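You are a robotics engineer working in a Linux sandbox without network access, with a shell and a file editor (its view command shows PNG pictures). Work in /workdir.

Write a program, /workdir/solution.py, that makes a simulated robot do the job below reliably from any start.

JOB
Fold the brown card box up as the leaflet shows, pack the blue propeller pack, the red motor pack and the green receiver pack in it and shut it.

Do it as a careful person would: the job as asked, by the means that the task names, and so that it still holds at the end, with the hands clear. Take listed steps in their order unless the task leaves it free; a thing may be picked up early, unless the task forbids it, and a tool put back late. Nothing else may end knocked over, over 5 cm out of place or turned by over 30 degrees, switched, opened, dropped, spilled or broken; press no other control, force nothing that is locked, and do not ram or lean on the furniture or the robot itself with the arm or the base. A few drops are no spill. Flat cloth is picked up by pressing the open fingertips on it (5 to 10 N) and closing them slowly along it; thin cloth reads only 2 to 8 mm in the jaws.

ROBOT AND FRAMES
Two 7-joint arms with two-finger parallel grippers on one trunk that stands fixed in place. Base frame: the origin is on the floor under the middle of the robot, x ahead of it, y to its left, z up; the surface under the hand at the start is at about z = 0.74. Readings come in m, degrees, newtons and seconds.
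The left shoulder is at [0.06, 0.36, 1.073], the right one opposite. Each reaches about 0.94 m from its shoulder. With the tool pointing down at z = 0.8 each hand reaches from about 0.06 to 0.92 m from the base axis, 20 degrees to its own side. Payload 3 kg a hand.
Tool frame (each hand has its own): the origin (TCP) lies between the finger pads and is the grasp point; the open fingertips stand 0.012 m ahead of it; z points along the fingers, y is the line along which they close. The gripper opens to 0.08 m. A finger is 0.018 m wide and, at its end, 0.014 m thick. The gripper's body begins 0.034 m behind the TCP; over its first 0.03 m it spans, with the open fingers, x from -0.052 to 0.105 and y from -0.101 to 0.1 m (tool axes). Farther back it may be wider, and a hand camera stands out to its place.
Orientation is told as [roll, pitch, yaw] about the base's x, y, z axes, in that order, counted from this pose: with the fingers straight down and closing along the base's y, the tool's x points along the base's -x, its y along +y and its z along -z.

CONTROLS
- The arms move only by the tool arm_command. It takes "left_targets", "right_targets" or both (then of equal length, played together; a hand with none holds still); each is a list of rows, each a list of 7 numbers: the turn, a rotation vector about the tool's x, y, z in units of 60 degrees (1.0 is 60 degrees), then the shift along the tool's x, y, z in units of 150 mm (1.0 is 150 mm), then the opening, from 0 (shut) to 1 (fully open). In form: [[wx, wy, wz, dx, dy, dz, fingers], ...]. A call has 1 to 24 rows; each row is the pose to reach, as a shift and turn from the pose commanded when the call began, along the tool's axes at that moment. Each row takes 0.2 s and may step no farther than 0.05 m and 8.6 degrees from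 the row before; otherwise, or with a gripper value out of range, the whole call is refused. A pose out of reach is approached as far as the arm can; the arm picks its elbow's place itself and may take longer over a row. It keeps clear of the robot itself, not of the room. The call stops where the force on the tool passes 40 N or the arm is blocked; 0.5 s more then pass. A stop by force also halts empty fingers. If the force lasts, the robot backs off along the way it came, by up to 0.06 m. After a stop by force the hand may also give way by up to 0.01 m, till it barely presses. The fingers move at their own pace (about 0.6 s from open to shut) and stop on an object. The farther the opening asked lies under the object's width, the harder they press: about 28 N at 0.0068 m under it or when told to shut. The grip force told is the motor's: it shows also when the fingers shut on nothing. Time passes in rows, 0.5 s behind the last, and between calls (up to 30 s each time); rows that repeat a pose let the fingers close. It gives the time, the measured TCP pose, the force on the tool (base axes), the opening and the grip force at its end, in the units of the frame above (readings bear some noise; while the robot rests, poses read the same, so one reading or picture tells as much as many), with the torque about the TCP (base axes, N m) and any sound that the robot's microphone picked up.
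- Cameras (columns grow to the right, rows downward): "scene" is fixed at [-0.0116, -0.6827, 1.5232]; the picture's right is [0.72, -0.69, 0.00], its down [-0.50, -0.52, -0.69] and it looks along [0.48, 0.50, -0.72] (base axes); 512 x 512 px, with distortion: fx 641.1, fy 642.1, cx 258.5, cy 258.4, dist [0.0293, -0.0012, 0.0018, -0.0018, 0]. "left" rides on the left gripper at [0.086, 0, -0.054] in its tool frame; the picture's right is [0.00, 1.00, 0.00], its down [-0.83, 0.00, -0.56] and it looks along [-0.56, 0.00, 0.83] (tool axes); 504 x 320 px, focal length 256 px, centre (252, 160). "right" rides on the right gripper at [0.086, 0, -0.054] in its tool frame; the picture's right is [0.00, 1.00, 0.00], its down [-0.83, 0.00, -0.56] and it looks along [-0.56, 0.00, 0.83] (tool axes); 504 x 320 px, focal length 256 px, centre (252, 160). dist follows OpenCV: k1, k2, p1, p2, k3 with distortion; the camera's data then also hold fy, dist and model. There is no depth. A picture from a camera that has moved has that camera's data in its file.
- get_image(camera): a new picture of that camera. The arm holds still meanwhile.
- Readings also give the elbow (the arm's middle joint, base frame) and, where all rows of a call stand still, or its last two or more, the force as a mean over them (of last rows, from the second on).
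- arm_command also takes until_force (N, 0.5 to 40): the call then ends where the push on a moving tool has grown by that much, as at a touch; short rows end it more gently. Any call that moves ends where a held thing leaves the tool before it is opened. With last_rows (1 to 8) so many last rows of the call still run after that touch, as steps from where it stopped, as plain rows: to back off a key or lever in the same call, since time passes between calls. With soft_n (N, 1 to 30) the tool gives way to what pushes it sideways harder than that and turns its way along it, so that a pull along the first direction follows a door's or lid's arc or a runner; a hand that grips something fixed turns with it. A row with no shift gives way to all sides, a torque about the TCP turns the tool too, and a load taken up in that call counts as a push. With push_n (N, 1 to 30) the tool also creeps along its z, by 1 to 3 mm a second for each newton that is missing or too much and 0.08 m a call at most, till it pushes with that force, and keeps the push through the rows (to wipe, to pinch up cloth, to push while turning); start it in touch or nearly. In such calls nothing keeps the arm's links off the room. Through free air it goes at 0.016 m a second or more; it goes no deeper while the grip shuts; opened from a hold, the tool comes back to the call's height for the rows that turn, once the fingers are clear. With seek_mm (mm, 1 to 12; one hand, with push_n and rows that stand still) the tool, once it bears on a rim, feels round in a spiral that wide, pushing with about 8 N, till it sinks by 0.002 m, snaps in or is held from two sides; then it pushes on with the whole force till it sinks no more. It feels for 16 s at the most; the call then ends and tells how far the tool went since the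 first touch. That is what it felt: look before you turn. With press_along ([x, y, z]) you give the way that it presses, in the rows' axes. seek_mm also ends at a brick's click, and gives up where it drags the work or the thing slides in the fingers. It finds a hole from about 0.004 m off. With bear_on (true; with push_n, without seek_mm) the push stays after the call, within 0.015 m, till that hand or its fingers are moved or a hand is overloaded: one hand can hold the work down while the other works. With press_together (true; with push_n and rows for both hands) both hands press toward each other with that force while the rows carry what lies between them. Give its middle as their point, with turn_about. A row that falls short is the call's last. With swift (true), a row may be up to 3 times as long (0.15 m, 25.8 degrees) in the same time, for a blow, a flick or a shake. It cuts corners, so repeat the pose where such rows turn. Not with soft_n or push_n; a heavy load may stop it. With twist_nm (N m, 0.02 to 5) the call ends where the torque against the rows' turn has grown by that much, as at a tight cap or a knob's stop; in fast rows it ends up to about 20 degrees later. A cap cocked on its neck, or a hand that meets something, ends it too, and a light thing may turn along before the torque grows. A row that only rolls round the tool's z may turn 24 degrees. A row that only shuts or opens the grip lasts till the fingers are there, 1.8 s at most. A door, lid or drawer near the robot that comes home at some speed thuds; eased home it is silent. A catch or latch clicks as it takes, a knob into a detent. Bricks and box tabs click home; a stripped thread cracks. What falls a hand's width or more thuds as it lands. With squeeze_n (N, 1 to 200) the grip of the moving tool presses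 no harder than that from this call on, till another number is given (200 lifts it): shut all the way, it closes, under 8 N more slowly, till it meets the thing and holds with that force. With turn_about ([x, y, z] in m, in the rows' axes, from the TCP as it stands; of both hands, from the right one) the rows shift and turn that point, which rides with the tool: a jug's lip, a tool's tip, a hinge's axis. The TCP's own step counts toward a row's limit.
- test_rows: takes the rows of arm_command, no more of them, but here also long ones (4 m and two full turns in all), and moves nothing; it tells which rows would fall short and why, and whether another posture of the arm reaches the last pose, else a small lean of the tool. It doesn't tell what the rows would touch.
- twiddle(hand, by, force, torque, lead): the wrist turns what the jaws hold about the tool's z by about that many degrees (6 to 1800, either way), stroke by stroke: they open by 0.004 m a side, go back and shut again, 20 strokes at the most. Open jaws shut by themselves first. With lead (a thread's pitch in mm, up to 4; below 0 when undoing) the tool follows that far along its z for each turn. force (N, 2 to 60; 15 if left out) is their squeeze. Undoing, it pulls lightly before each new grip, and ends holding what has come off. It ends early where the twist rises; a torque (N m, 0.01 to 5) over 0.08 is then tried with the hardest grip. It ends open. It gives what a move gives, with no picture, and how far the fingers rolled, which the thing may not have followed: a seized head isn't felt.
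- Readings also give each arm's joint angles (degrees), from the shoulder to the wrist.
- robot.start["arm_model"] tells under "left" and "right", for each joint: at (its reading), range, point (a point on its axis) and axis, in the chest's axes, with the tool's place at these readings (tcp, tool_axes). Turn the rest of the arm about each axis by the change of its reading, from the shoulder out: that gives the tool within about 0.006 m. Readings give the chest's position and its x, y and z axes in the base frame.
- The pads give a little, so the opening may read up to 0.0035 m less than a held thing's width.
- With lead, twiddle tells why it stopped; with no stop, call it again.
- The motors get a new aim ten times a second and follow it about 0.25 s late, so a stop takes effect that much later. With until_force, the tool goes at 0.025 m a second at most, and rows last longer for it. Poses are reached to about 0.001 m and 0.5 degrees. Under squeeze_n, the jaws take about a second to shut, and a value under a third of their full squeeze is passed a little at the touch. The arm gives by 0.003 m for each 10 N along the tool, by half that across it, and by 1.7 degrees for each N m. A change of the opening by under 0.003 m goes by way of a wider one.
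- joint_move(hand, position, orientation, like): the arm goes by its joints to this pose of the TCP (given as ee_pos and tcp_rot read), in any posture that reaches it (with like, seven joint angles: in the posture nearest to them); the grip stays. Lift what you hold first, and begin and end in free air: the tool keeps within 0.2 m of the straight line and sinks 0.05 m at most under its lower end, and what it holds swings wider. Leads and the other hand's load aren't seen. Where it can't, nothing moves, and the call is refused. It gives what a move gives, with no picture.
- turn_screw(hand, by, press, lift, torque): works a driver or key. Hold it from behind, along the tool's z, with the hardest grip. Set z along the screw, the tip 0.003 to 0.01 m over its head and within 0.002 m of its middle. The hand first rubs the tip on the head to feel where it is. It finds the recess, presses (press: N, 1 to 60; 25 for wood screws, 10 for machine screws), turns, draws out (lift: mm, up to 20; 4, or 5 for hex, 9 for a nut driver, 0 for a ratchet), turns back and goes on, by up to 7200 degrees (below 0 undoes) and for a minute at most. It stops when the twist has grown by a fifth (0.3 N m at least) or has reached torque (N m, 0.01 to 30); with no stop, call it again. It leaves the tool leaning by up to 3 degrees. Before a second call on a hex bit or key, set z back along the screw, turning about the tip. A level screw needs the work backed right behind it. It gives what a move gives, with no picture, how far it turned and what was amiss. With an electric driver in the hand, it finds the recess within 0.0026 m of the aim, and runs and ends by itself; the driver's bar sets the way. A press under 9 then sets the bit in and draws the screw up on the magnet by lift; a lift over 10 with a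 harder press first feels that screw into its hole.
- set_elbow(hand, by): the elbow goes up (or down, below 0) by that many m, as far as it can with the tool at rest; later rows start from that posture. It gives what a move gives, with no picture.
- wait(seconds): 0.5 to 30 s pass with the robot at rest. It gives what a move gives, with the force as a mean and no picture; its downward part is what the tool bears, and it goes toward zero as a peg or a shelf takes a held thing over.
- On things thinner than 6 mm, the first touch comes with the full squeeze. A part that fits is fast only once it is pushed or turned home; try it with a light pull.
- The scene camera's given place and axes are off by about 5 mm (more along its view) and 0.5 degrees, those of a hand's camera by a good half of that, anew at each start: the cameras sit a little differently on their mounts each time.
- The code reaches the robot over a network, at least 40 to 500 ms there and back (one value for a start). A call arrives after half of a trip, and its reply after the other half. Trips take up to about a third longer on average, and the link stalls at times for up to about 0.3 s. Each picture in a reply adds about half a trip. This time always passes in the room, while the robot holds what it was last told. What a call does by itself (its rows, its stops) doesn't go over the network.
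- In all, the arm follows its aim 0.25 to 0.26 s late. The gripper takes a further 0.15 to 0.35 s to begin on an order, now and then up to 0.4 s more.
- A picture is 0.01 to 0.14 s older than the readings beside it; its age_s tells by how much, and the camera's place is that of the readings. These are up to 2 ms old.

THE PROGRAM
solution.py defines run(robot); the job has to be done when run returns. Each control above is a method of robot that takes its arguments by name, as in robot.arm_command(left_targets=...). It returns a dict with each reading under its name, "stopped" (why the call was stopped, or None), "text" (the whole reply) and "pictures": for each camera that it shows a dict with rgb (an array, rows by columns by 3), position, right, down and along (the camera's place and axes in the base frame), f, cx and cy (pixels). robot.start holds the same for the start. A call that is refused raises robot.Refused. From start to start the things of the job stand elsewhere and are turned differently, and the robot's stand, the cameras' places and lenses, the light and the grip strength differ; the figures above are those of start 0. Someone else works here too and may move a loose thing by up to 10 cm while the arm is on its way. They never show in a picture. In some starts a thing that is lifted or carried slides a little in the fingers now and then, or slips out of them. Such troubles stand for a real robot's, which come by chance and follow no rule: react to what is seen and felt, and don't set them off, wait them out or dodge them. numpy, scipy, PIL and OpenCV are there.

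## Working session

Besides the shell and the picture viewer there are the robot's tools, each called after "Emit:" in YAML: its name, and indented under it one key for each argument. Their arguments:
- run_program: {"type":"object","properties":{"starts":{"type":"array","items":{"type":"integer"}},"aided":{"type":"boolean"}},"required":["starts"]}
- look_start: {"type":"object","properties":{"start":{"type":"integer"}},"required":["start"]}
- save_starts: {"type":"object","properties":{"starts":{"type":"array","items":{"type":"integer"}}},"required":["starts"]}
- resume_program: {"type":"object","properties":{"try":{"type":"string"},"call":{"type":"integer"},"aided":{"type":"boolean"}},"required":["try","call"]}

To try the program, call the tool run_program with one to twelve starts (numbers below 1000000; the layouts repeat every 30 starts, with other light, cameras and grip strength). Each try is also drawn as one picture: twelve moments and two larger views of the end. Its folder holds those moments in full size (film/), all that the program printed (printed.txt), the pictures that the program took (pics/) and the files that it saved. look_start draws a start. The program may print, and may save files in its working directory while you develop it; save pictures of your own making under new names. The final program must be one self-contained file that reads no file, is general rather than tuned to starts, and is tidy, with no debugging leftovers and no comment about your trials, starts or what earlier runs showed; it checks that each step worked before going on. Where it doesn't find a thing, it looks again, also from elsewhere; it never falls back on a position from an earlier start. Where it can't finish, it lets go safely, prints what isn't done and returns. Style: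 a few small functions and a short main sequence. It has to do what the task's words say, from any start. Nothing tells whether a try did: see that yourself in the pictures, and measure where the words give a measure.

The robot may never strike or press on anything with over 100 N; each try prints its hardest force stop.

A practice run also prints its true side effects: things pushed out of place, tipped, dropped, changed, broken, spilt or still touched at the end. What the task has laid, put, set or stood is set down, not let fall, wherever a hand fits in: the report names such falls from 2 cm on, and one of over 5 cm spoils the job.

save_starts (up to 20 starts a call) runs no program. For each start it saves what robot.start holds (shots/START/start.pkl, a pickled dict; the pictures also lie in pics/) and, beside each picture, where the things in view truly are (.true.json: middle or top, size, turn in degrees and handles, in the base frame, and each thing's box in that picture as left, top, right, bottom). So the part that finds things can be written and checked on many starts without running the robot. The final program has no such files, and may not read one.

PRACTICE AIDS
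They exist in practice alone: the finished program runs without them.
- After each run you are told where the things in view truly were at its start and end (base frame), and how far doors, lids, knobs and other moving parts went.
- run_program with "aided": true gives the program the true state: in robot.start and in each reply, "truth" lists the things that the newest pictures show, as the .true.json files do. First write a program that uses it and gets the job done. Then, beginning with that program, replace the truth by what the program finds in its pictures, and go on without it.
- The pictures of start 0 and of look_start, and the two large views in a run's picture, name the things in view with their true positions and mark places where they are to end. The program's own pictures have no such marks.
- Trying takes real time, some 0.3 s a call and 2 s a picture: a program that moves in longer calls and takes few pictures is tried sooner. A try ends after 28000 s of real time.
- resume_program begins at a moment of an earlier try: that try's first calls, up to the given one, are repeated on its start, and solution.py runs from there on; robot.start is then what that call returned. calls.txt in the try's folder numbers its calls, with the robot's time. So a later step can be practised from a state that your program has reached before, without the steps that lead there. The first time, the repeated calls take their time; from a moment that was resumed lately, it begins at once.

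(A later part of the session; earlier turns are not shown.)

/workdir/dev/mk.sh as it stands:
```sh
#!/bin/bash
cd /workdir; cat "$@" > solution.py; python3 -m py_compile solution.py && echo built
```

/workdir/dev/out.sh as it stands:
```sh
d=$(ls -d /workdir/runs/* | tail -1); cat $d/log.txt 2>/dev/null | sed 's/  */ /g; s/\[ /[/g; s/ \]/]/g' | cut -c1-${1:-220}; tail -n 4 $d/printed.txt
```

Emit:
run_program:
  starts: [21]
  aided: true

```text
start 21: the program ran to its end; ended at 4 s after 6 calls; force stops 0; side effects: none; picture: runs/087_start21/film.png
truly, at the start (base frame, m): brown card box middle [0.545, -0.087, 0.741], turned -173.0 degrees; blue propeller pack middle [0.489, 0.167, 0.749], turned 72.0 degrees; brown card box inside top [0.545, -0.089, 0.743], turned -173.0 degrees; red motor pack middle [0.595, 0.175, 0.75], turned -23.0 degrees; green receiver pack middle [0.718, 0.115, 0.748], turned -127.0 degrees; brown card box back wall middle [0.558, -0.199, 0.741], turned to -0.0 degrees (shut 90.0, open 0.0); brown card box right back ear middle [0.461, -0.21, 0.741], turned to 0.0 degrees (shut 90.0, open 0.0); brown card box left back ear middle [0.654, -0.187, 0.741], turned to 0.0 degrees (shut 90.0, open 0.0); brown card box right side middle [0.448, -0.099, 0.741], turned to -0.0 degrees (shut 90.0, open 0.0); brown card box lid middle [0.57, -0.305, 0.741], turned to 0.0 degrees (shut 90.0, open 0.0); brown card box left side middle [0.641, -0.076, 0.741], turned to -0.0 degrees (shut 90.0, open 0.0); brown card box right lid wing middle [0.485, -0.318, 0.741], turned to 0.0 degrees (shut 90.0, open 0.0); brown card box left lid wing middle [0.657, -0.298, 0.741], turned to 0.0 degrees (shut 90.0, open 0.0);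 box leaflet middle [0.799, -0.17, 0.873], turned -90.0 degrees; brown card box front wall middle [0.531, 0.024, 0.741], turned to -0.0 degrees (shut 90.0, open 0.0); brown card box right front ear middle [0.435, 0.013, 0.741], turned to -0.0 degrees (shut 90.0, open 0.0)
truly, at the end (base frame, m): brown card box middle [0.545, -0.087, 0.741], turned -173.0 degrees; blue propeller pack middle [0.489, 0.167, 0.749], turned 72.0 degrees; brown card box inside top [0.545, -0.089, 0.743], turned -173.0 degrees; red motor pack middle [0.595, 0.175, 0.75], turned -23.0 degrees; green receiver pack middle [0.718, 0.115, 0.748], turned -127.0 degrees; brown card box right front ear middle [0.435, 0.013, 0.741], turned to -0.0 degrees (shut 90.0, open 0.0); brown card box right back ear middle [0.461, -0.21, 0.741], turned to 0.0 degrees (shut 90.0, open 0.0); brown card box right lid wing middle [0.485, -0.318, 0.741], turned to 0.0 degrees (shut 90.0, open 0.0); brown card box wall top middle [0.528, 0.053, 0.741], turned to -0.0 degrees (shut 90.0, open 0.0); brown card box front wall middle [0.531, 0.024, 0.741], turned to -0.0 degrees (shut 90.0, open 0.0); brown card box inner wall middle [0.525, 0.081, 0.741], turned to 0.0 degrees (shut 90.0, open 0.0); brown card box back wall middle [0.558, -0.199, 0.741], turned to -0.0 degrees (shut 90.0, open 0.0); brown card box right side middle [0.448, -0.099, 0.741], turned to -0.0 degrees (shut 90.0, open 0.0); brown card box lid middle [0.57, -0.305, 0.741], turned to 0.0 degrees (shut 90.0, open 0.0); brown card box left front ear middle [0.628, 0.036, 0.741], turned to -0.0 degrees (shut 90.0, open 0.0); brown card box lid flap middle [0.582, -0.406, 0.741], turned to 0.0 degrees (shut 90.0, open 0.0)
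truly, parts that move: brown card box back wall turns from 90 (shut) to 0 (open) degrees: -0 at the start, -0 to -0 on the way, -0 at the end; brown card box right back ear turns from 90 (shut) to 0 (open) degrees: 0 at the start, 0 to 0 on the way, 0 at the end; brown card box left back ear turns from 90 (shut) to 0 (open) degrees: 0 at the start, 0 to 0 on the way, 0 at the end; brown card box right side turns from 90 (shut) to 0 (open) degrees: -0 at the start, -0 to -0 on the way, -0 at the end; brown card box lid turns from 90 (shut) to 0 (open) degrees: 0 at the start, 0 to 0 on the way, 0 at the end; brown card box left side turns from 90 (shut) to 0 (open) degrees: -0 at the start, -0 to -0 on the way, -0 at the end; brown card box right lid wing turns from 90 (shut) to 0 (open) degrees: 0 at the start, 0 to 0 on the way, 0 at the end; brown card box left lid wing turns from 90 (shut) to 0 (open) degrees: 0 at the start, 0 to 0 on the way, 0 at the end
```

```bash
cd /workdir; bash dev/out.sh 900
```

```text
lock 365 -80 ['travel:168', 'travel:168', 'travel:168', 'travel:168', 'travel:168', 'lock_front:326', 'lock_front:327', 'lock_front:327', 'lock_front:327', 'lock_front:327', 'lock_front:327', 'lock_front:327', 'lock_front:328', 'lock_front:328', 'lock_front:328', 'lock_front:328', 'lock_front:328', 'lock_front:331', 'lock_front:331', 'lock_front:331', 'lock_front:331', 'lock_front:331', 'lock_front:336']
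every row is in reach
0.5250942707061768
ear-- 350 -208 ['travel:168', 'travel:168', 'travel:168', 'travel:168', 'travel:168', 'pin:186', 'fold_ear:295', 'fold_ear:295', 'fold_ear:295', 'fold_ear:295', 'fold_ear:295', 'fold_ear:296', 'fold_ear:296', 'fold_ear:296', 'fold_ear:296', 'fold_ear:296', 'fold_ear:297', 'fold_ear:297', 'fold_ear:297', 'fold_ear:297', 'fold_ear:297', 'fold_ear:297', 'fold_ear:297']
left hand would fall short: row 7 (row 7: the arm would meet the robot's body; short by 0.042 m and 0.0 degrees; another posture of the arm reaches the last pose)
1.2084026336669922
side+ 430 -143 ['travel:168', 'travel:168', 'travel:168', 'travel:168', 'travel:168', 'pin:186', 'lift_edge:230', 'lift_edge:230', 'lift_edge:230', 'lift_edge:236', 'lift_edge:236', 'lift_edge:236', 'lift_edge:236', 'lift_edge:236', 'lift_edge:236', 'lift_edge:236', 'crack:246', 'crack:246', 'crack:246', 'crack:246', 'crack:246', 'crack:246', 'crack:246']
every row is in reach
0.4722883701324463
fwing- 350 -200 ['travel:168', 'travel:168', 'travel:168', 'travel:168', 'travel:168', 'pin:186', 'crease:267', 'crease:269', 'crease:269', 'crease:269', 'crease:269', 'crease:269', 'crease:269', 'crease:269', 'crease:269', 'crease:269', 'crease:269', 'crease:269', 'crease:269', 'crease:269', 'crease:269', 'crease:270', 'crease:270']
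every row is in reach
0.5879800319671631
shut 350 -200 ['travel:168', 'travel:168', 'travel:168', 'travel:168', 'pin:186', 'pin:189', 'swing_lid:413', 'swing_lid:414', 'swing_lid:414', 'swing_lid:414', 'swing_lid:416', 'swing_lid:416', 'swing_lid:418', 'tuck_flap:433', 'tuck_flap:433', 'tuck_flap:434', 'tuck_flap:434', 'tuck_flap:434', 'tuck_flap:435', 'tuck_flap:436', 'tuck_flap:437', 'tuck_flap:437', 'tuck_flap:438']
every row is in reach
0.7201955318450928
```

```bash
cd /workdir; ls; ls src dev; wc -l src/*.py; cat mk.sh
```

```text
__pycache__
dev
mk.sh
old
parts.py
pics
runs
shots
solution.py
src
start0
dev:
e1.py
e10.py
e11.py
e12.py
e13.py
e14.py
e15.py
e16.py
e17.py
e18.py
e19.py
e2.py
e20.py
e21.py
e22.py
e23.py
e24.py
e3.py
e4.py
e5.py
e6.py
e7.py
e8.py
e9.py
kin.py
lay.py
lib.py
lib2.py
lib3.py
mk.sh
mock.py
mont.py
o.sh
out.sh
s1.py
s2.py
s3.py
short.py
vis.py

src:
debug.py
fold.py
motion.py
scan.py
t1.py
t2.py
t3.py
t4.py
t5.py
t6.py
   70 src/debug.py
  326 src/fold.py
  139 src/motion.py
   43 src/scan.py
   12 src/t1.py
   13 src/t2.py
   21 src/t3.py
   21 src/t4.py
   31 src/t5.py
    5 src/t6.py
  681 total
#!/bin/bash
cd /workdir/src; cat motion.py fold.py debug.py "$@" > ../solution.py; python3 -m py_compile ../solution.py && echo built
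```

```bash
cd /workdir; cat src/motion.py src/fold.py
```

```text
"""Fold a card mailer box, pack three packs in it and shut it.

Lengths are in mm and angles in degrees.  The box's own frame has its origin on the table under the
middle of the base, x across the box (away from the robot), y toward the front wall and z up.
"""
import re
from collections import namedtuple

import cv2
import numpy as np
from scipy.spatial.transform import Rotation

HANDS = ("left", "right")
DOWN = np.diag([-1.0, 1.0, -1.0])
TABLE, CLEAR = 740.0, 90.0
Pose = namedtuple("Pose", "place axes gap pace", defaults=[40.0])


class Trouble(Exception):
    """A step did not come out as it should."""


def vec(*values):
    return np.array(values, float)


def turn(axis, angle):
    return Rotation.from_euler(axis, angle, degrees=True).as_matrix()


def polar(radius, angle):
    return radius * vec(np.cos(np.radians(angle)), np.sin(np.radians(angle)))


# ---------------------------------------------------------------- arms

class Arms:
    """Moves the hands through poses given in the base frame."""

    def __init__(self, robot):
        self.robot, self.reading, self.clicks = robot, robot.start, 0
        self.aim = {hand: self.pose(hand) for hand in HANDS}

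    def pose(self, hand):
        r = self.reading
        return Pose(1000 * vec(*r[hand + "_ee_pos"]), turn("xyz", r[hand + "_tcp_rot"]) @ DOWN,
                    float(np.clip(1000 * r[hand + "_gripper_width"], 0, 80)))

    def force(self, hand):
        return vec(*self.reading.get(hand + "_mean force", self.reading[hand + "_ft_force"]))

    def look(self, camera):
        return self.robot.get_image(camera=camera)["pictures"][camera]

    def between(self, paths):
        """Cuts the hands' ways into rows, so that both hands reach each of their poses together."""
        last, rows = {hand: self.aim[hand] for hand in paths}, {hand: [] for hand in paths}
        for index in range(max(map(len, paths.values()))):
            goals = {hand: path[min(index, len(path) - 1)] for hand, path in paths.items()}
            spins = {h: Rotation.from_matrix(last[h].axes.T @ goal.axes).as_rotvec() for h, goal in goals.items()}
            count = max(max(1, np.linalg.norm(goal.place - last[h].place) / goal.pace, np.degrees(np.linalg.norm(spins[h])) / 8)
                        for h, goal in goals.items())
            for part in np.linspace(0, 1, int(np.ceil(count - 1e-6)) + 1)[1:]:
                for h, goal in goals.items():
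                    rows[h].append(Pose(last[h].place + part * (goal.place - last[h].place),
                                        last[h].axes @ Rotation.from_rotvec(part * spins[h]).as_matrix(), goal.gap))
            last = goals
        return rows

    def row(self, hand, pose):
        start = self.aim[hand]
        spin = np.degrees(Rotation.from_matrix(start.axes.T @ pose.axes).as_rotvec())
        return [*(spin / 60).tolist(), *(start.axes.T @ (pose.place - start.place) / 150).tolist(), pose.gap / 80]

    def play(self, paths, limits):
        """Sends one call of rows and tells why it was stopped, if it was."""
        rows = {hand + "_targets": [self.row(hand, pose) for pose in path] for hand, path in paths.items()}
        self.reading = self.robot.arm_command(**rows, **limits)
        self.aim.update({hand: path[-1] for hand, path in paths.items()})
        self.clicks += self.reading["text"].count("click")
        why = self.reading["stopped"] or ("out of reach" if "out of reach" in self.reading["text"] else None)
        for hand in HANDS:
            pose, aim = self.pose(hand), self.aim[hand]
            astray = np.linalg.norm(self.force(hand)) < 1.8 and np.linalg.norm(pose.place - aim.place) > 1.8
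            if why or astray:
                self.aim[hand] = pose._replace(gap=aim.gap)
        return why

    def move(self, rest=0, **paths_and_limits):
        """Plays left=[poses] and right=[poses], each at its pace in mm a row, and tells why it was stopped, if it was."""
        limits = {k: v for k, v in paths_and_limits.items() if k not in HANDS}
        paths = {h: p + p[-1:] * rest for h, p in self.between({h: paths_and_limits[h] for h in paths_and_limits.keys() - limits}).items()}
        for first in range(0, max(map(len, paths.values())), 24):
            idle = {h: [self.aim[h]._replace(pace=3)] for h in HANDS}
            why = self.play({h: p[first:first + 24] for h, p in paths.items()}, limits)
            if why and "held thing left" in why:
                reached = first + int(re.search(r"\d+", why)[0]) - 1
                return self.move(**{**idle, **{h: p[reached:] for h, p in paths.items()}}, **limits)
            if why:
                return why
        return None

    def both(self, **paths_and_options):
        why = self.move(**paths_and_options)
        if why:
            raise Trouble(f"a move was stopped: {why}")

    def go(self, hand, *poses, **options):
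        self.both(**{hand: poses}, **options)

    def shifted(self, hand, shift=(0, 0, 0), gap=None, pace=40):
        aim = self.aim[hand]
        return Pose(aim.place + shift, aim.axes, aim.gap if gap is None else gap, pace)

    def above(self, hand, height=CLEAR):
        """The pose straight over the present one with the fingertips at least that high."""
        return self.shifted(hand, (0, 0, max(0, TABLE + height + 12 - self.aim[hand].place[2])))


class Frame:
    """A place and a turn on the table, in which poses of the fingertips are told."""

    def __init__(self, x, y, yaw, z=TABLE):
        self.origin, self.yaw, self.axes = vec(x, y, z), yaw, turn("z", yaw)

    def point(self, x, y, z=0.0):
        return self.origin + self.axes @ (x, y, z)

    def local(self, point):
        return self.axes.T @ (point - self.origin)

    def sub(self, x, y, yaw=0):
        return Frame(*self.point(x, y)[:2], self.yaw + yaw, self.origin[2])

    def tip(self, x, y, z, yaw=0, gap=0, lean=(0, 0), at=(0, 0), pace=40):
        """The pose that puts the point `at` of the fingertips' plane there; the wrist leans toward +x, +y."""
        axes = self.axes @ turn("y", lean[0]) @ turn("x", -lean[1]) @ turn("z", yaw) @ DOWN
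        return Pose(self.point(x, y, z) - axes @ (*at, 12), axes, gap, pace)


# ---------------------------------------------------------------- folding

CARD, WALL, SIDE_X, WALL_Y, EAR_Y = 3.0, 51.0, 71.5, 86.5, 83.3
INNER_Y, INNER, LID, WING_X, WING, FLAP = 144.4, 49.6, 162.9, 67.2, 43.3, 42.6
ACROSS = {"left": -90, "right": 90}
AWAY = {"left": 1, "right": -1}
OTHER = {"left": "right", "right": "left"}
LANE = {"left": 100, "right": -190}
HIGH, GIVE = 170.0, 0.37


def raised(pose, height):
    """The pose straight over this one with the fingertips at least that high."""
    low = (pose.place + 12 * pose.axes[:, 2])[2] - TABLE
    return pose._replace(place=pose.place + (0, 0, max(0, height - low)), pace=45)


def travel(arms, box, height=CLEAR, **goals):
    """Brings the hands up, apart and over their new poses, so that they only turn where they are clear of each other."""
    def aside(hand, pose):
        shift = max(0, AWAY[hand] * (LANE[hand] - box.local(pose.place)[1]))
        return pose._replace(place=pose.place + box.axes @ (0, AWAY[hand] * shift, 0))

    paths = {}
    for hand, goal in goals.items():
        start, goal = raised(arms.aim[hand], height), raised(goal, height)
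        paths[hand] = [arms.shifted(hand, (0, 0, 8), pace=8), start, aside(hand, start), aside(hand, goal), goal]
    arms.both(**paths)


def stand_back(arms, box):
    """Brings the hands to where their cameras see the whole box."""
    height = CLEAR if box.fold["back wall"] < 5 else HIGH
    travel(arms, box, height, **{hand: box.tip(30, LANE[hand], HIGH, 0, 80, (20, 0)) for hand in HANDS})


def pinning(spot, z=CARD, gap=80, lean=-22):
    """The pose that touches the card at `spot` and height z, with the wrist leaning out of the way."""
    return spot.tip(0, 0, z + 0.15 * abs(lean), 0, gap, (lean, 0))


def pin(arms, box, hand, touch, ready, force=28, height=CLEAR):
    """Presses the box down with one hand at the pose `touch`, while the other hand comes over the pose `ready`."""
    travel(arms, box, height, **{hand: touch, OTHER[hand]: ready})
    steps = ((25, 45), (4, 11), (-1, 1.3), (-GIVE * (force - 4), 2.5))
    arms.go(hand, *[touch._replace(place=touch.place + (0, 0, z), pace=pace) for z, pace in steps], rest=2)
    for _ in range(3):
        if abs(excess := arms.force(hand)[2] - force) > 2.5:
            arms.go(hand, arms.shifted(hand, (0, 0, GIVE * np.clip(excess, -10, 10))), rest=2)


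def pin_end(arms, box, hand, y, ready, force=28, height=CLEAR, **how):
    pin(arms, box, hand, pinning(box.sub(0, y, ACROSS[hand]), **how), ready, force, height)


def lowered(pose):
    return [pose._replace(place=pose.place + (0, 0, z), pace=pace) for z, pace in ((18, 45), (4, 8), (0, 2))]


def square_blank(arms, box, goal):
    """Pushes the flat blank sideways to `goal` by its edges, with one finger at each end."""
    front, back = (np.sign(goal.local(box.point(0, y))[0]) for y in (158, -325))
    spots = {"left": (front * (SIDE_X + 9), 158), "right": (back * 69, -325)}
    starts = {hand: box.tip(x + 9 * np.sign(x), y + 5 * AWAY[hand], 1.5) for hand, (x, y) in spots.items()}
    travel(arms, box, **starts)
    arms.both(**{hand: lowered(start) for hand, start in starts.items()})
    arms.both(**{hand: [goal.tip(x, y, 1.5, pace=8)] for hand, (x, y) in spots.items()})


def shove_blank(arms, box, way):
    """Pushes the flat blank lengthwise by the end of its flap."""
    def fingers(y):
        return box.tip(0, y - WALL_Y - WALL - LID - FLAP, 1.2, ACROSS["right"], 60, (0, -4), (-9, 0), 12)

    travel(arms, box, left=box.tip(0, 200, HIGH), right=fingers(-10))
    arms.go("right", *lowered(fingers(-10)), fingers(way), fingers(way - 8))


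def lift_edge(arms, hand, hinge, finger, length, force):
    """Slides a fingertip up to a flat panel's free edge, pushes it toward its crease and lifts it by friction.

    `finger` makes a pose of the tip's distance from the crease and its height.
    """
    def go(*steps):
        poses = [finger(x, z)._replace(pace=pace) for x, z, pace in steps]
        arms.go(hand, *[pose._replace(place=pose.place + (0, 0, low)) for pose in poses], rest=2)
        return arms.force(hand) @ hinge.axes

    depth, low = -4, 0.5
    push, _, bearing = go((length + 6, 20, 45), (length + 6, 4, 8), (length + 6, 0.5, 1.3))
    while push < force:
        depth, low = depth + 1.5, low + np.clip(GIVE * (bearing - 2.5), -1.2, 1.2)
        if depth > 18:
            raise Trouble("the card's edge was not felt")
        push, _, bearing = go((length - depth, 0, 1.5))
    go(*[(*polar(length, tilt) - (depth - np.interp(tilt, (20, 50), (0, push / 3.5 - 2)), 0), 40) for tilt in np.linspace(3, 50, 14)])


def crack(arms, box, hand, touch, hinge, yaw, length, force):
    """Starts a fold with the side of the shut fingers and lets it spring back, while the other hand pins the card."""
    def finger(x, z):
        return hinge.tip(x, 0, z, yaw, 0, (np.clip(z / 2 - 4, -2, 12), 0), (polar(9, yaw)[0], 0), 6)

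    pin(arms, box, OTHER[hand], touch, finger(length + 6, 0), 30)
    lift_edge(arms, hand, hinge, finger, length, force)
    arms.go(hand, *[finger(*polar(length, tilt) - (0, 2)) for tilt in np.linspace(50, 15, 7)], finger(length + 8, 10))


def crack_across(arms, box, side, x, y, length):
    """Starts a fold at the far or the near side, pinning the card in line with the push."""
    if side > 0:
        crack(arms, box, "right", pinning(box.sub(-35, y + 25), lean=-20), box.sub(x, y - 20), 0, length, 16)
    else:
        crack(arms, box, "left", pinning(box.sub(35, y - 25), lean=25), box.sub(-x, y + 20, 180), 180, length, 16)


def crease(arms, box, hand, touch, side, hinge, y, length, angle, lean=0):
    """Folds a started panel at one side over to `angle` with a finger's pad, and lets it spring back."""
    def pad(x, z, pace=40):
        return box.tip(side * (hinge + x - 25), y, z + 0.15 * lean, ACROSS[hand], 50, (0, lean * AWAY[hand]), pace=pace)

    def pushing(tilt, pace=8):
        along = polar(length - 1.2, tilt) - (0, 10.8) if tilt < 90 else polar(length - 12, tilt)
        return pad(*along + polar(CARD / 2, tilt - 90) + (0, CARD / 2), pace)

    pin(arms, box, OTHER[hand], touch, pad(length + 5, 0))
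    arms.go(hand, pad(length + 5, 26), pad(length + 5, 7, 8))
    for part in np.array_split(np.arange(angle, 16, -8)[::-1], 2):
        arms.go(hand, *[pushing(tilt) for tilt in part], rest=1)
    arms.go(hand, pad(12, length - 8, 12), pad(12, 70))


def start_side(arms, box, side):
    crack_across(arms, box, side, SIDE_X, 0, WALL)


def fold_side(arms, box, side):
    crease(arms, box, "left", pinning(box.sub(0, -155, ACROSS["right"])), side, SIDE_X, 20, WALL, 130)


def fold_ear(arms, box, side, end):
    """Sweeps one ear round and then pinches it toward its side wall, so that it comes to rest square."""
    def jaws(x, y, gap, z=35, pace=40):
        return box.tip(side * x, end * y, z, ACROSS[hand], gap, (0, 10 * AWAY[hand]), pace=pace)

    def behind(angle, z=35):
        hinge, radius = np.interp(angle, (110, 130), (78, SIDE_X)), np.interp(angle, (25, 70), (48, 40))
        along, facing = polar(1, 90 + angle), polar(1, angle)
        x, y = (hinge, EAR_Y) + radius * along + (CARD / 2 + np.abs(facing) @ (7, 9)) * facing
        gap = np.interp(angle, (35, 88, 108, 128, 145, 165), (0, 60, 60, 46, 33, 20))
        return jaws(x + 7 + gap / 2, y, gap, z)

    hand, pinned = ("left", -155) if end > 0 else ("left", -250) if side < 0 else ("right", 177)
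    pin_end(arms, box, OTHER[hand], pinned, jaws(117, 131, 0))
    arms.go(hand, jaws(117, 131, 0, pace=20), jaws(97, 131, 0, pace=10), *map(behind, (5, 20, 35, *np.linspace(41, 88, 9))), rest=2)
    arms.go(hand, *map(behind, np.linspace(94, 160, 12)), *[jaws(68, 47, gap) for gap in (20, 20, 15)], rest=2)
    arms.go(hand, *map(behind, np.linspace(155, 85, 8)), behind(85), behind(85, z=85))


def raise_front(arms, box):
    """Stands the front wall up by its far edge and lets it spring back."""
    def finger(y, z, lean=0, pace=8):
        return box.tip(0, y, z, ACROSS["left"], 0, (0, lean), (-9, 0), pace)

    def around(radius, angle, lower=0):
        return finger(*(WALL_Y, CARD / 2 - lower) + polar(radius, angle), np.interp(angle, (25, 55, 116), (0, 15, 28)), 16)

    crack(arms, box, "left", pinning(box.sub(0, -35, ACROSS["right"]), lean=-8), box.sub(0, INNER_Y, 90), 180, INNER, 8)
    arms.go("left", finger(199, 7), finger(187, 10), *[around(np.interp(a, (15, 25, 40), (102, 98, 97)), a, 12) for a in range(17, 56, 3)], rest=1)
    arms.go("left", *[around(86, a) for a in range(54, 117, 5)], rest=1)
    arms.go("left", *[around(90, a) for a in (100, 85, 70, 55)], finger(170, 70, 15, 16), finger(175, 110, 0, 16))


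def lock_front(arms, box):
    """Rolls the front wall over the ears and presses its tabs home, while the right hand holds the side walls upright."""
    def jaws(inner, outer, z):
        return box.tip(0, (inner + outer) / 2, z, 0, outer - inner, pace=8)

    def leading(y, z):
        return jaws(y + 14, y + 74, z)

    def on_ears(z, gap, pace=4):
        return box.tip(0, -81, z + 1, ACROSS["right"], gap, (0, -20), pace=pace)

    travel(arms, box, 110, left=leading(165, 0), right=on_ears(0, 80))
    arms.go("right", on_ears(72, 80, 15), *map(on_ears, np.linspace(65, 43, 14), np.linspace(80, 26, 14)), rest=3)
    arms.go("left", leading(165, 85), leading(143, 80), *[leading(*(WALL_Y, 1.5) + polar(107 - a / 5, a)) for a in range(55, 91, 7)], rest=1)
    arms.go("left", *[leading(*p) for p in ((75, 90), (62, 89), (50, 87), (40, 83), (31, 76), (26, 68), (25, 61), (25, 56))], rest=1)
    for steps in (((41.5, 95, 48), (45, 93, 41), (50, 91, 35), (54, 90, 28), (54, 90, 20), (54, 90, 13)),
                  ((59, 90, 13), (64, 90, 13), (69, 90, 13), (74, 90, 13), (78, 89, 13), (83, 83, 13))):
        arms.go("left", *[jaws(*step) for step in steps for _ in range(2)], rest=2)
    arms.clicks = 0
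    for squeeze, z in ((8, 1), (200, 1), (8, -1), (200, -1), (4, -1)):
        if arms.clicks < 2:
            arms.go("left", jaws(83, 83, z)._replace(pace=1.5), rest=3, squeeze_n=squeeze)
    arms.go("left", jaws(69, 97, 8), rest=3, squeeze_n=200)
    if arms.clicks < 2:
        raise Trouble("the front wall's tabs did not click home")


def slide(arms, box, goal):
    """Draws the tray to `goal` by its front wall."""
    def grip(frame, z, gap, pace=40):
        return frame.tip(0, 83, z, 0, gap, pace=pace)

    travel(arms, box, left=grip(box, 30, 36))
    arms.go("left", grip(box, 30, 36, 15))
    arms.go("left", grip(box, 30, 0), squeeze_n=15)
    arms.go("left", grip(goal, 30, 0, 12), rest=2)
    arms.go("left", grip(goal, 30, 36), squeeze_n=200)


def start_wing(arms, box, side):
    crack_across(arms, box, side, WING_X, -236, WING)


def fold_wing(arms, box, side):
    if side > 0:
        crease(arms, box, "right", pinning(box.sub(0, -81, ACROSS["left"]), 49, lean=-18), 1, WING_X, -255, WING, 177, 15)
    else:
        crease(arms, box, "left", pinning(box.sub(0, -330, ACROSS["right"]), gap=70), -1, WING_X, -215, WING, 177, 17)


def lid_point(wall, lid, along, across=0):
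    """Where (y, z) a point of the lid is, with the back wall and the lid folded by these angles."""
    y, z = (WALL_Y, CARD / 2) + polar(WALL, wall) + polar(along, wall + lid) + polar(across, wall + lid + 90)
    return -y, z


def lift_lid(arms, box):
    """Lifts the lid off the table by its far wing."""
    def jaws(angle, gap, across=14, pace=15):
        return box.tip(WING_X, *lid_point(angle, 0, 125, across), ACROSS["right"], gap, (0, angle - 20), pace=pace)

    pin_end(arms, box, "left", 76, jaws(0, 40), 26, z=54, lean=-30)
    arms.go("right", jaws(0, 40), rest=1)
    arms.go("right", jaws(0, 0), squeeze_n=12)
    arms.go("right", *[jaws(angle, 0) for angle in (*range(4, 61, 4), 52, 44, 36, 28, 20)], rest=1)
    arms.go("right", jaws(20, 30), squeeze_n=200)
    arms.go("right", jaws(20, 30, CLEAR, 30))


def raise_back(arms, box):
    """Takes the flap between the fingers, stands the back wall up by it and then creases it."""
    def fork(wall, lid, flap, heading, gap=6, out=-14, pace=15):
        y, z = lid_point(wall, lid, LID + polar(28, flap)[0], polar(28, flap)[1]) + polar(out, 180 - heading)
        return box.tip(30, y, z, 0, gap, (0, heading - 90), pace=pace)

    def turned(wall, lid, heading, **how):
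        return fork(wall, lid, heading - wall - lid, heading, **how)

    wall, lid, flap = (box.fold[name] for name in ("back wall", "lid", "flap"))
    pin_end(arms, box, "left", 76, fork(wall, lid, flap, 55, 56, 70), 26, 140, z=54, lean=-36)
    arms.go("right", fork(wall, lid, flap, 55, 56, 70, 40), fork(wall, lid, flap, 55, 56), rest=1)
    arms.go("right", *[fork(wall + (45 - wall) * k, lid + (8 - lid) * k, flap, 55, 56 - 50 * k) for k in np.linspace(0, 1, 12)], rest=2)
    arms.go("right", *[turned(a, 10, max(55, a - 5)) for a in np.linspace(48, 92, 12)], rest=2)
    arms.go("right", *[turned(a, 8, 87 + (92 - a) * 0.62) for a in np.linspace(88, 24, 12)], rest=2)
    arms.go("right", *[turned(a, 8, 110) for a in (30, 36, 42, 48, 54)], rest=1)
    arms.go("right", *[turned(a, 4, a + 55) for a in (48, 42, 36)], turned(32, 2, 87, gap=50), rest=2)
    arms.go("right", turned(32, 2, 87, gap=50, out=50, pace=30))


def on_lid(box, wall, lid, along=151, across=-CARD / 2, pace=16):
    """The right hand's pose with its fingertips on the outside of the lid."""
    return box.tip(0, *lid_point(wall, lid, along, across), ACROSS["right"], 64, (0, -50), (-9, 0), pace)


def swing_lid(arms, box):
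    """Pushes the lid up and over with the right hand, and holds it ajar."""
    wall = box.fold["back wall"] - 8
    behind = on_lid(box, wall + 8, 0, 250, 25, 40)
    pin_end(arms, box, "left", 78, behind, 18, 180, z=54, lean=-38)
    arms.go("right", behind, on_lid(box, wall, 0, 215, pace=30), on_lid(box, wall, 0), rest=1)
    arms.go("right", *[on_lid(box, a, np.interp(a, (35, 55), (0, 10))) for a in np.linspace(wall, 91, 16)],
            *[on_lid(box, 91, a) for a in np.linspace(14, 42, 8)], rest=1)
    arms.go("left", arms.shifted("left", box.axes @ (0, 8, 10), pace=6), arms.shifted("left", box.axes @ (0, 70, 30), pace=20),
            box.tip(0, 170, 150, 0, 30, (0, 34)))
    arms.go("right", *[on_lid(box, 91, a, pace=8) for a in np.linspace(46, 61, 5)], rest=1)


def tuck_flap(arms, box):
    """Takes the lid over with the left hand, bends the flap in behind the front wall and presses the lid shut."""
    def astride(lid, flap, lever=22, tilt=52, pace=5):
        y, z = lid_point(90, lid, *(LID, 0) + polar(lever, flap) + polar(CARD / 2, flap - 90))
        return box.tip(0, y, z, 0, 30, (0, tilt + lid - 90), (0, 15), pace)

    def pressing(lid, lean=8, gap=60, pace=4):
        return box.tip(0, *lid_point(90, lid, 138, -CARD / 2), 0, gap, (0, lean), (0, -gap / 2), pace)

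    def backing(away, z=47, pace=5):
        return box.tip(0, -WALL_Y - away, z, ACROSS["right"], 64, (0, -32), (-9, 0), pace)

    arms.go("left", astride(52, 49, 32, 72, 30), astride(62, 52, 30, 62), rest=1)
    arms.go("right", on_lid(box, 91, 61, 120, -20), backing(20, 117, 30), backing(20, pace=20), backing(0), rest=1)
    arms.go("left", *[astride(62 + 3 * k, 52 + 54 * k, 30 - 8 * k, 62 - 10 * k) for k in np.linspace(0.1, 1, 10)], rest=2)
    arms.go("left", *[astride(lid, 106, pace=3) for lid in (69, 73, 77)], rest=2)
    arms.go("left", pressing(77, 24, 32), pressing(77, 8, 36), pressing(77), pressing(83, pace=3), pressing(89.5, pace=2), rest=2)
    arms.both(left=[pressing(80, pace=3)], right=[backing(15, pace=3)])


# ---------------------------------------------------------------- packing

Pack = namedtuple("Pack", "name size berth")
PACKS = (Pack("blue propeller pack", (84, 34, 18), (0, -33)), Pack("green receiver pack", (58, 34, 17), (-27, 25)),
         Pack("red motor pack", (44, 40, 20), (32, 27)))
GRIP_Z, CARRY_Z = 10, 76


def pick(arms, pack, spot):
    yaw = (spot.yaw + 115) % 180 - 115 - spot.yaw
    wide = pack.size[1] + 22
    arms.go("left", raised(arms.aim["left"], CARRY_Z), spot.tip(0, 0, CARRY_Z, yaw, wide), spot.tip(0, 0, 30, yaw, wide, pace=25),
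            spot.tip(0, 0, GRIP_Z, yaw, wide, pace=8), rest=1)
    arms.go("left", arms.shifted("left", gap=0))
    arms.go("left", arms.shifted("left", (0, 0, CARRY_Z - GRIP_Z), pace=15))


def set_in(arms, box, pack):
    def at(z, gap=0, pace=30):
        return box.tip(*pack.berth, z, 0, gap, pace=pace)

    arms.go("left", at(CARRY_Z), rest=1)
    arms.go("left", at(GRIP_Z + 12, pace=12), at(GRIP_Z + CARD - 0.5, pace=3), rest=1)
    arms.go("left", at(GRIP_Z + CARD, pack.size[1] + 7), rest=1)
    arms.go("left", at(CARRY_Z, pack.size[1] + 7, 20))
```

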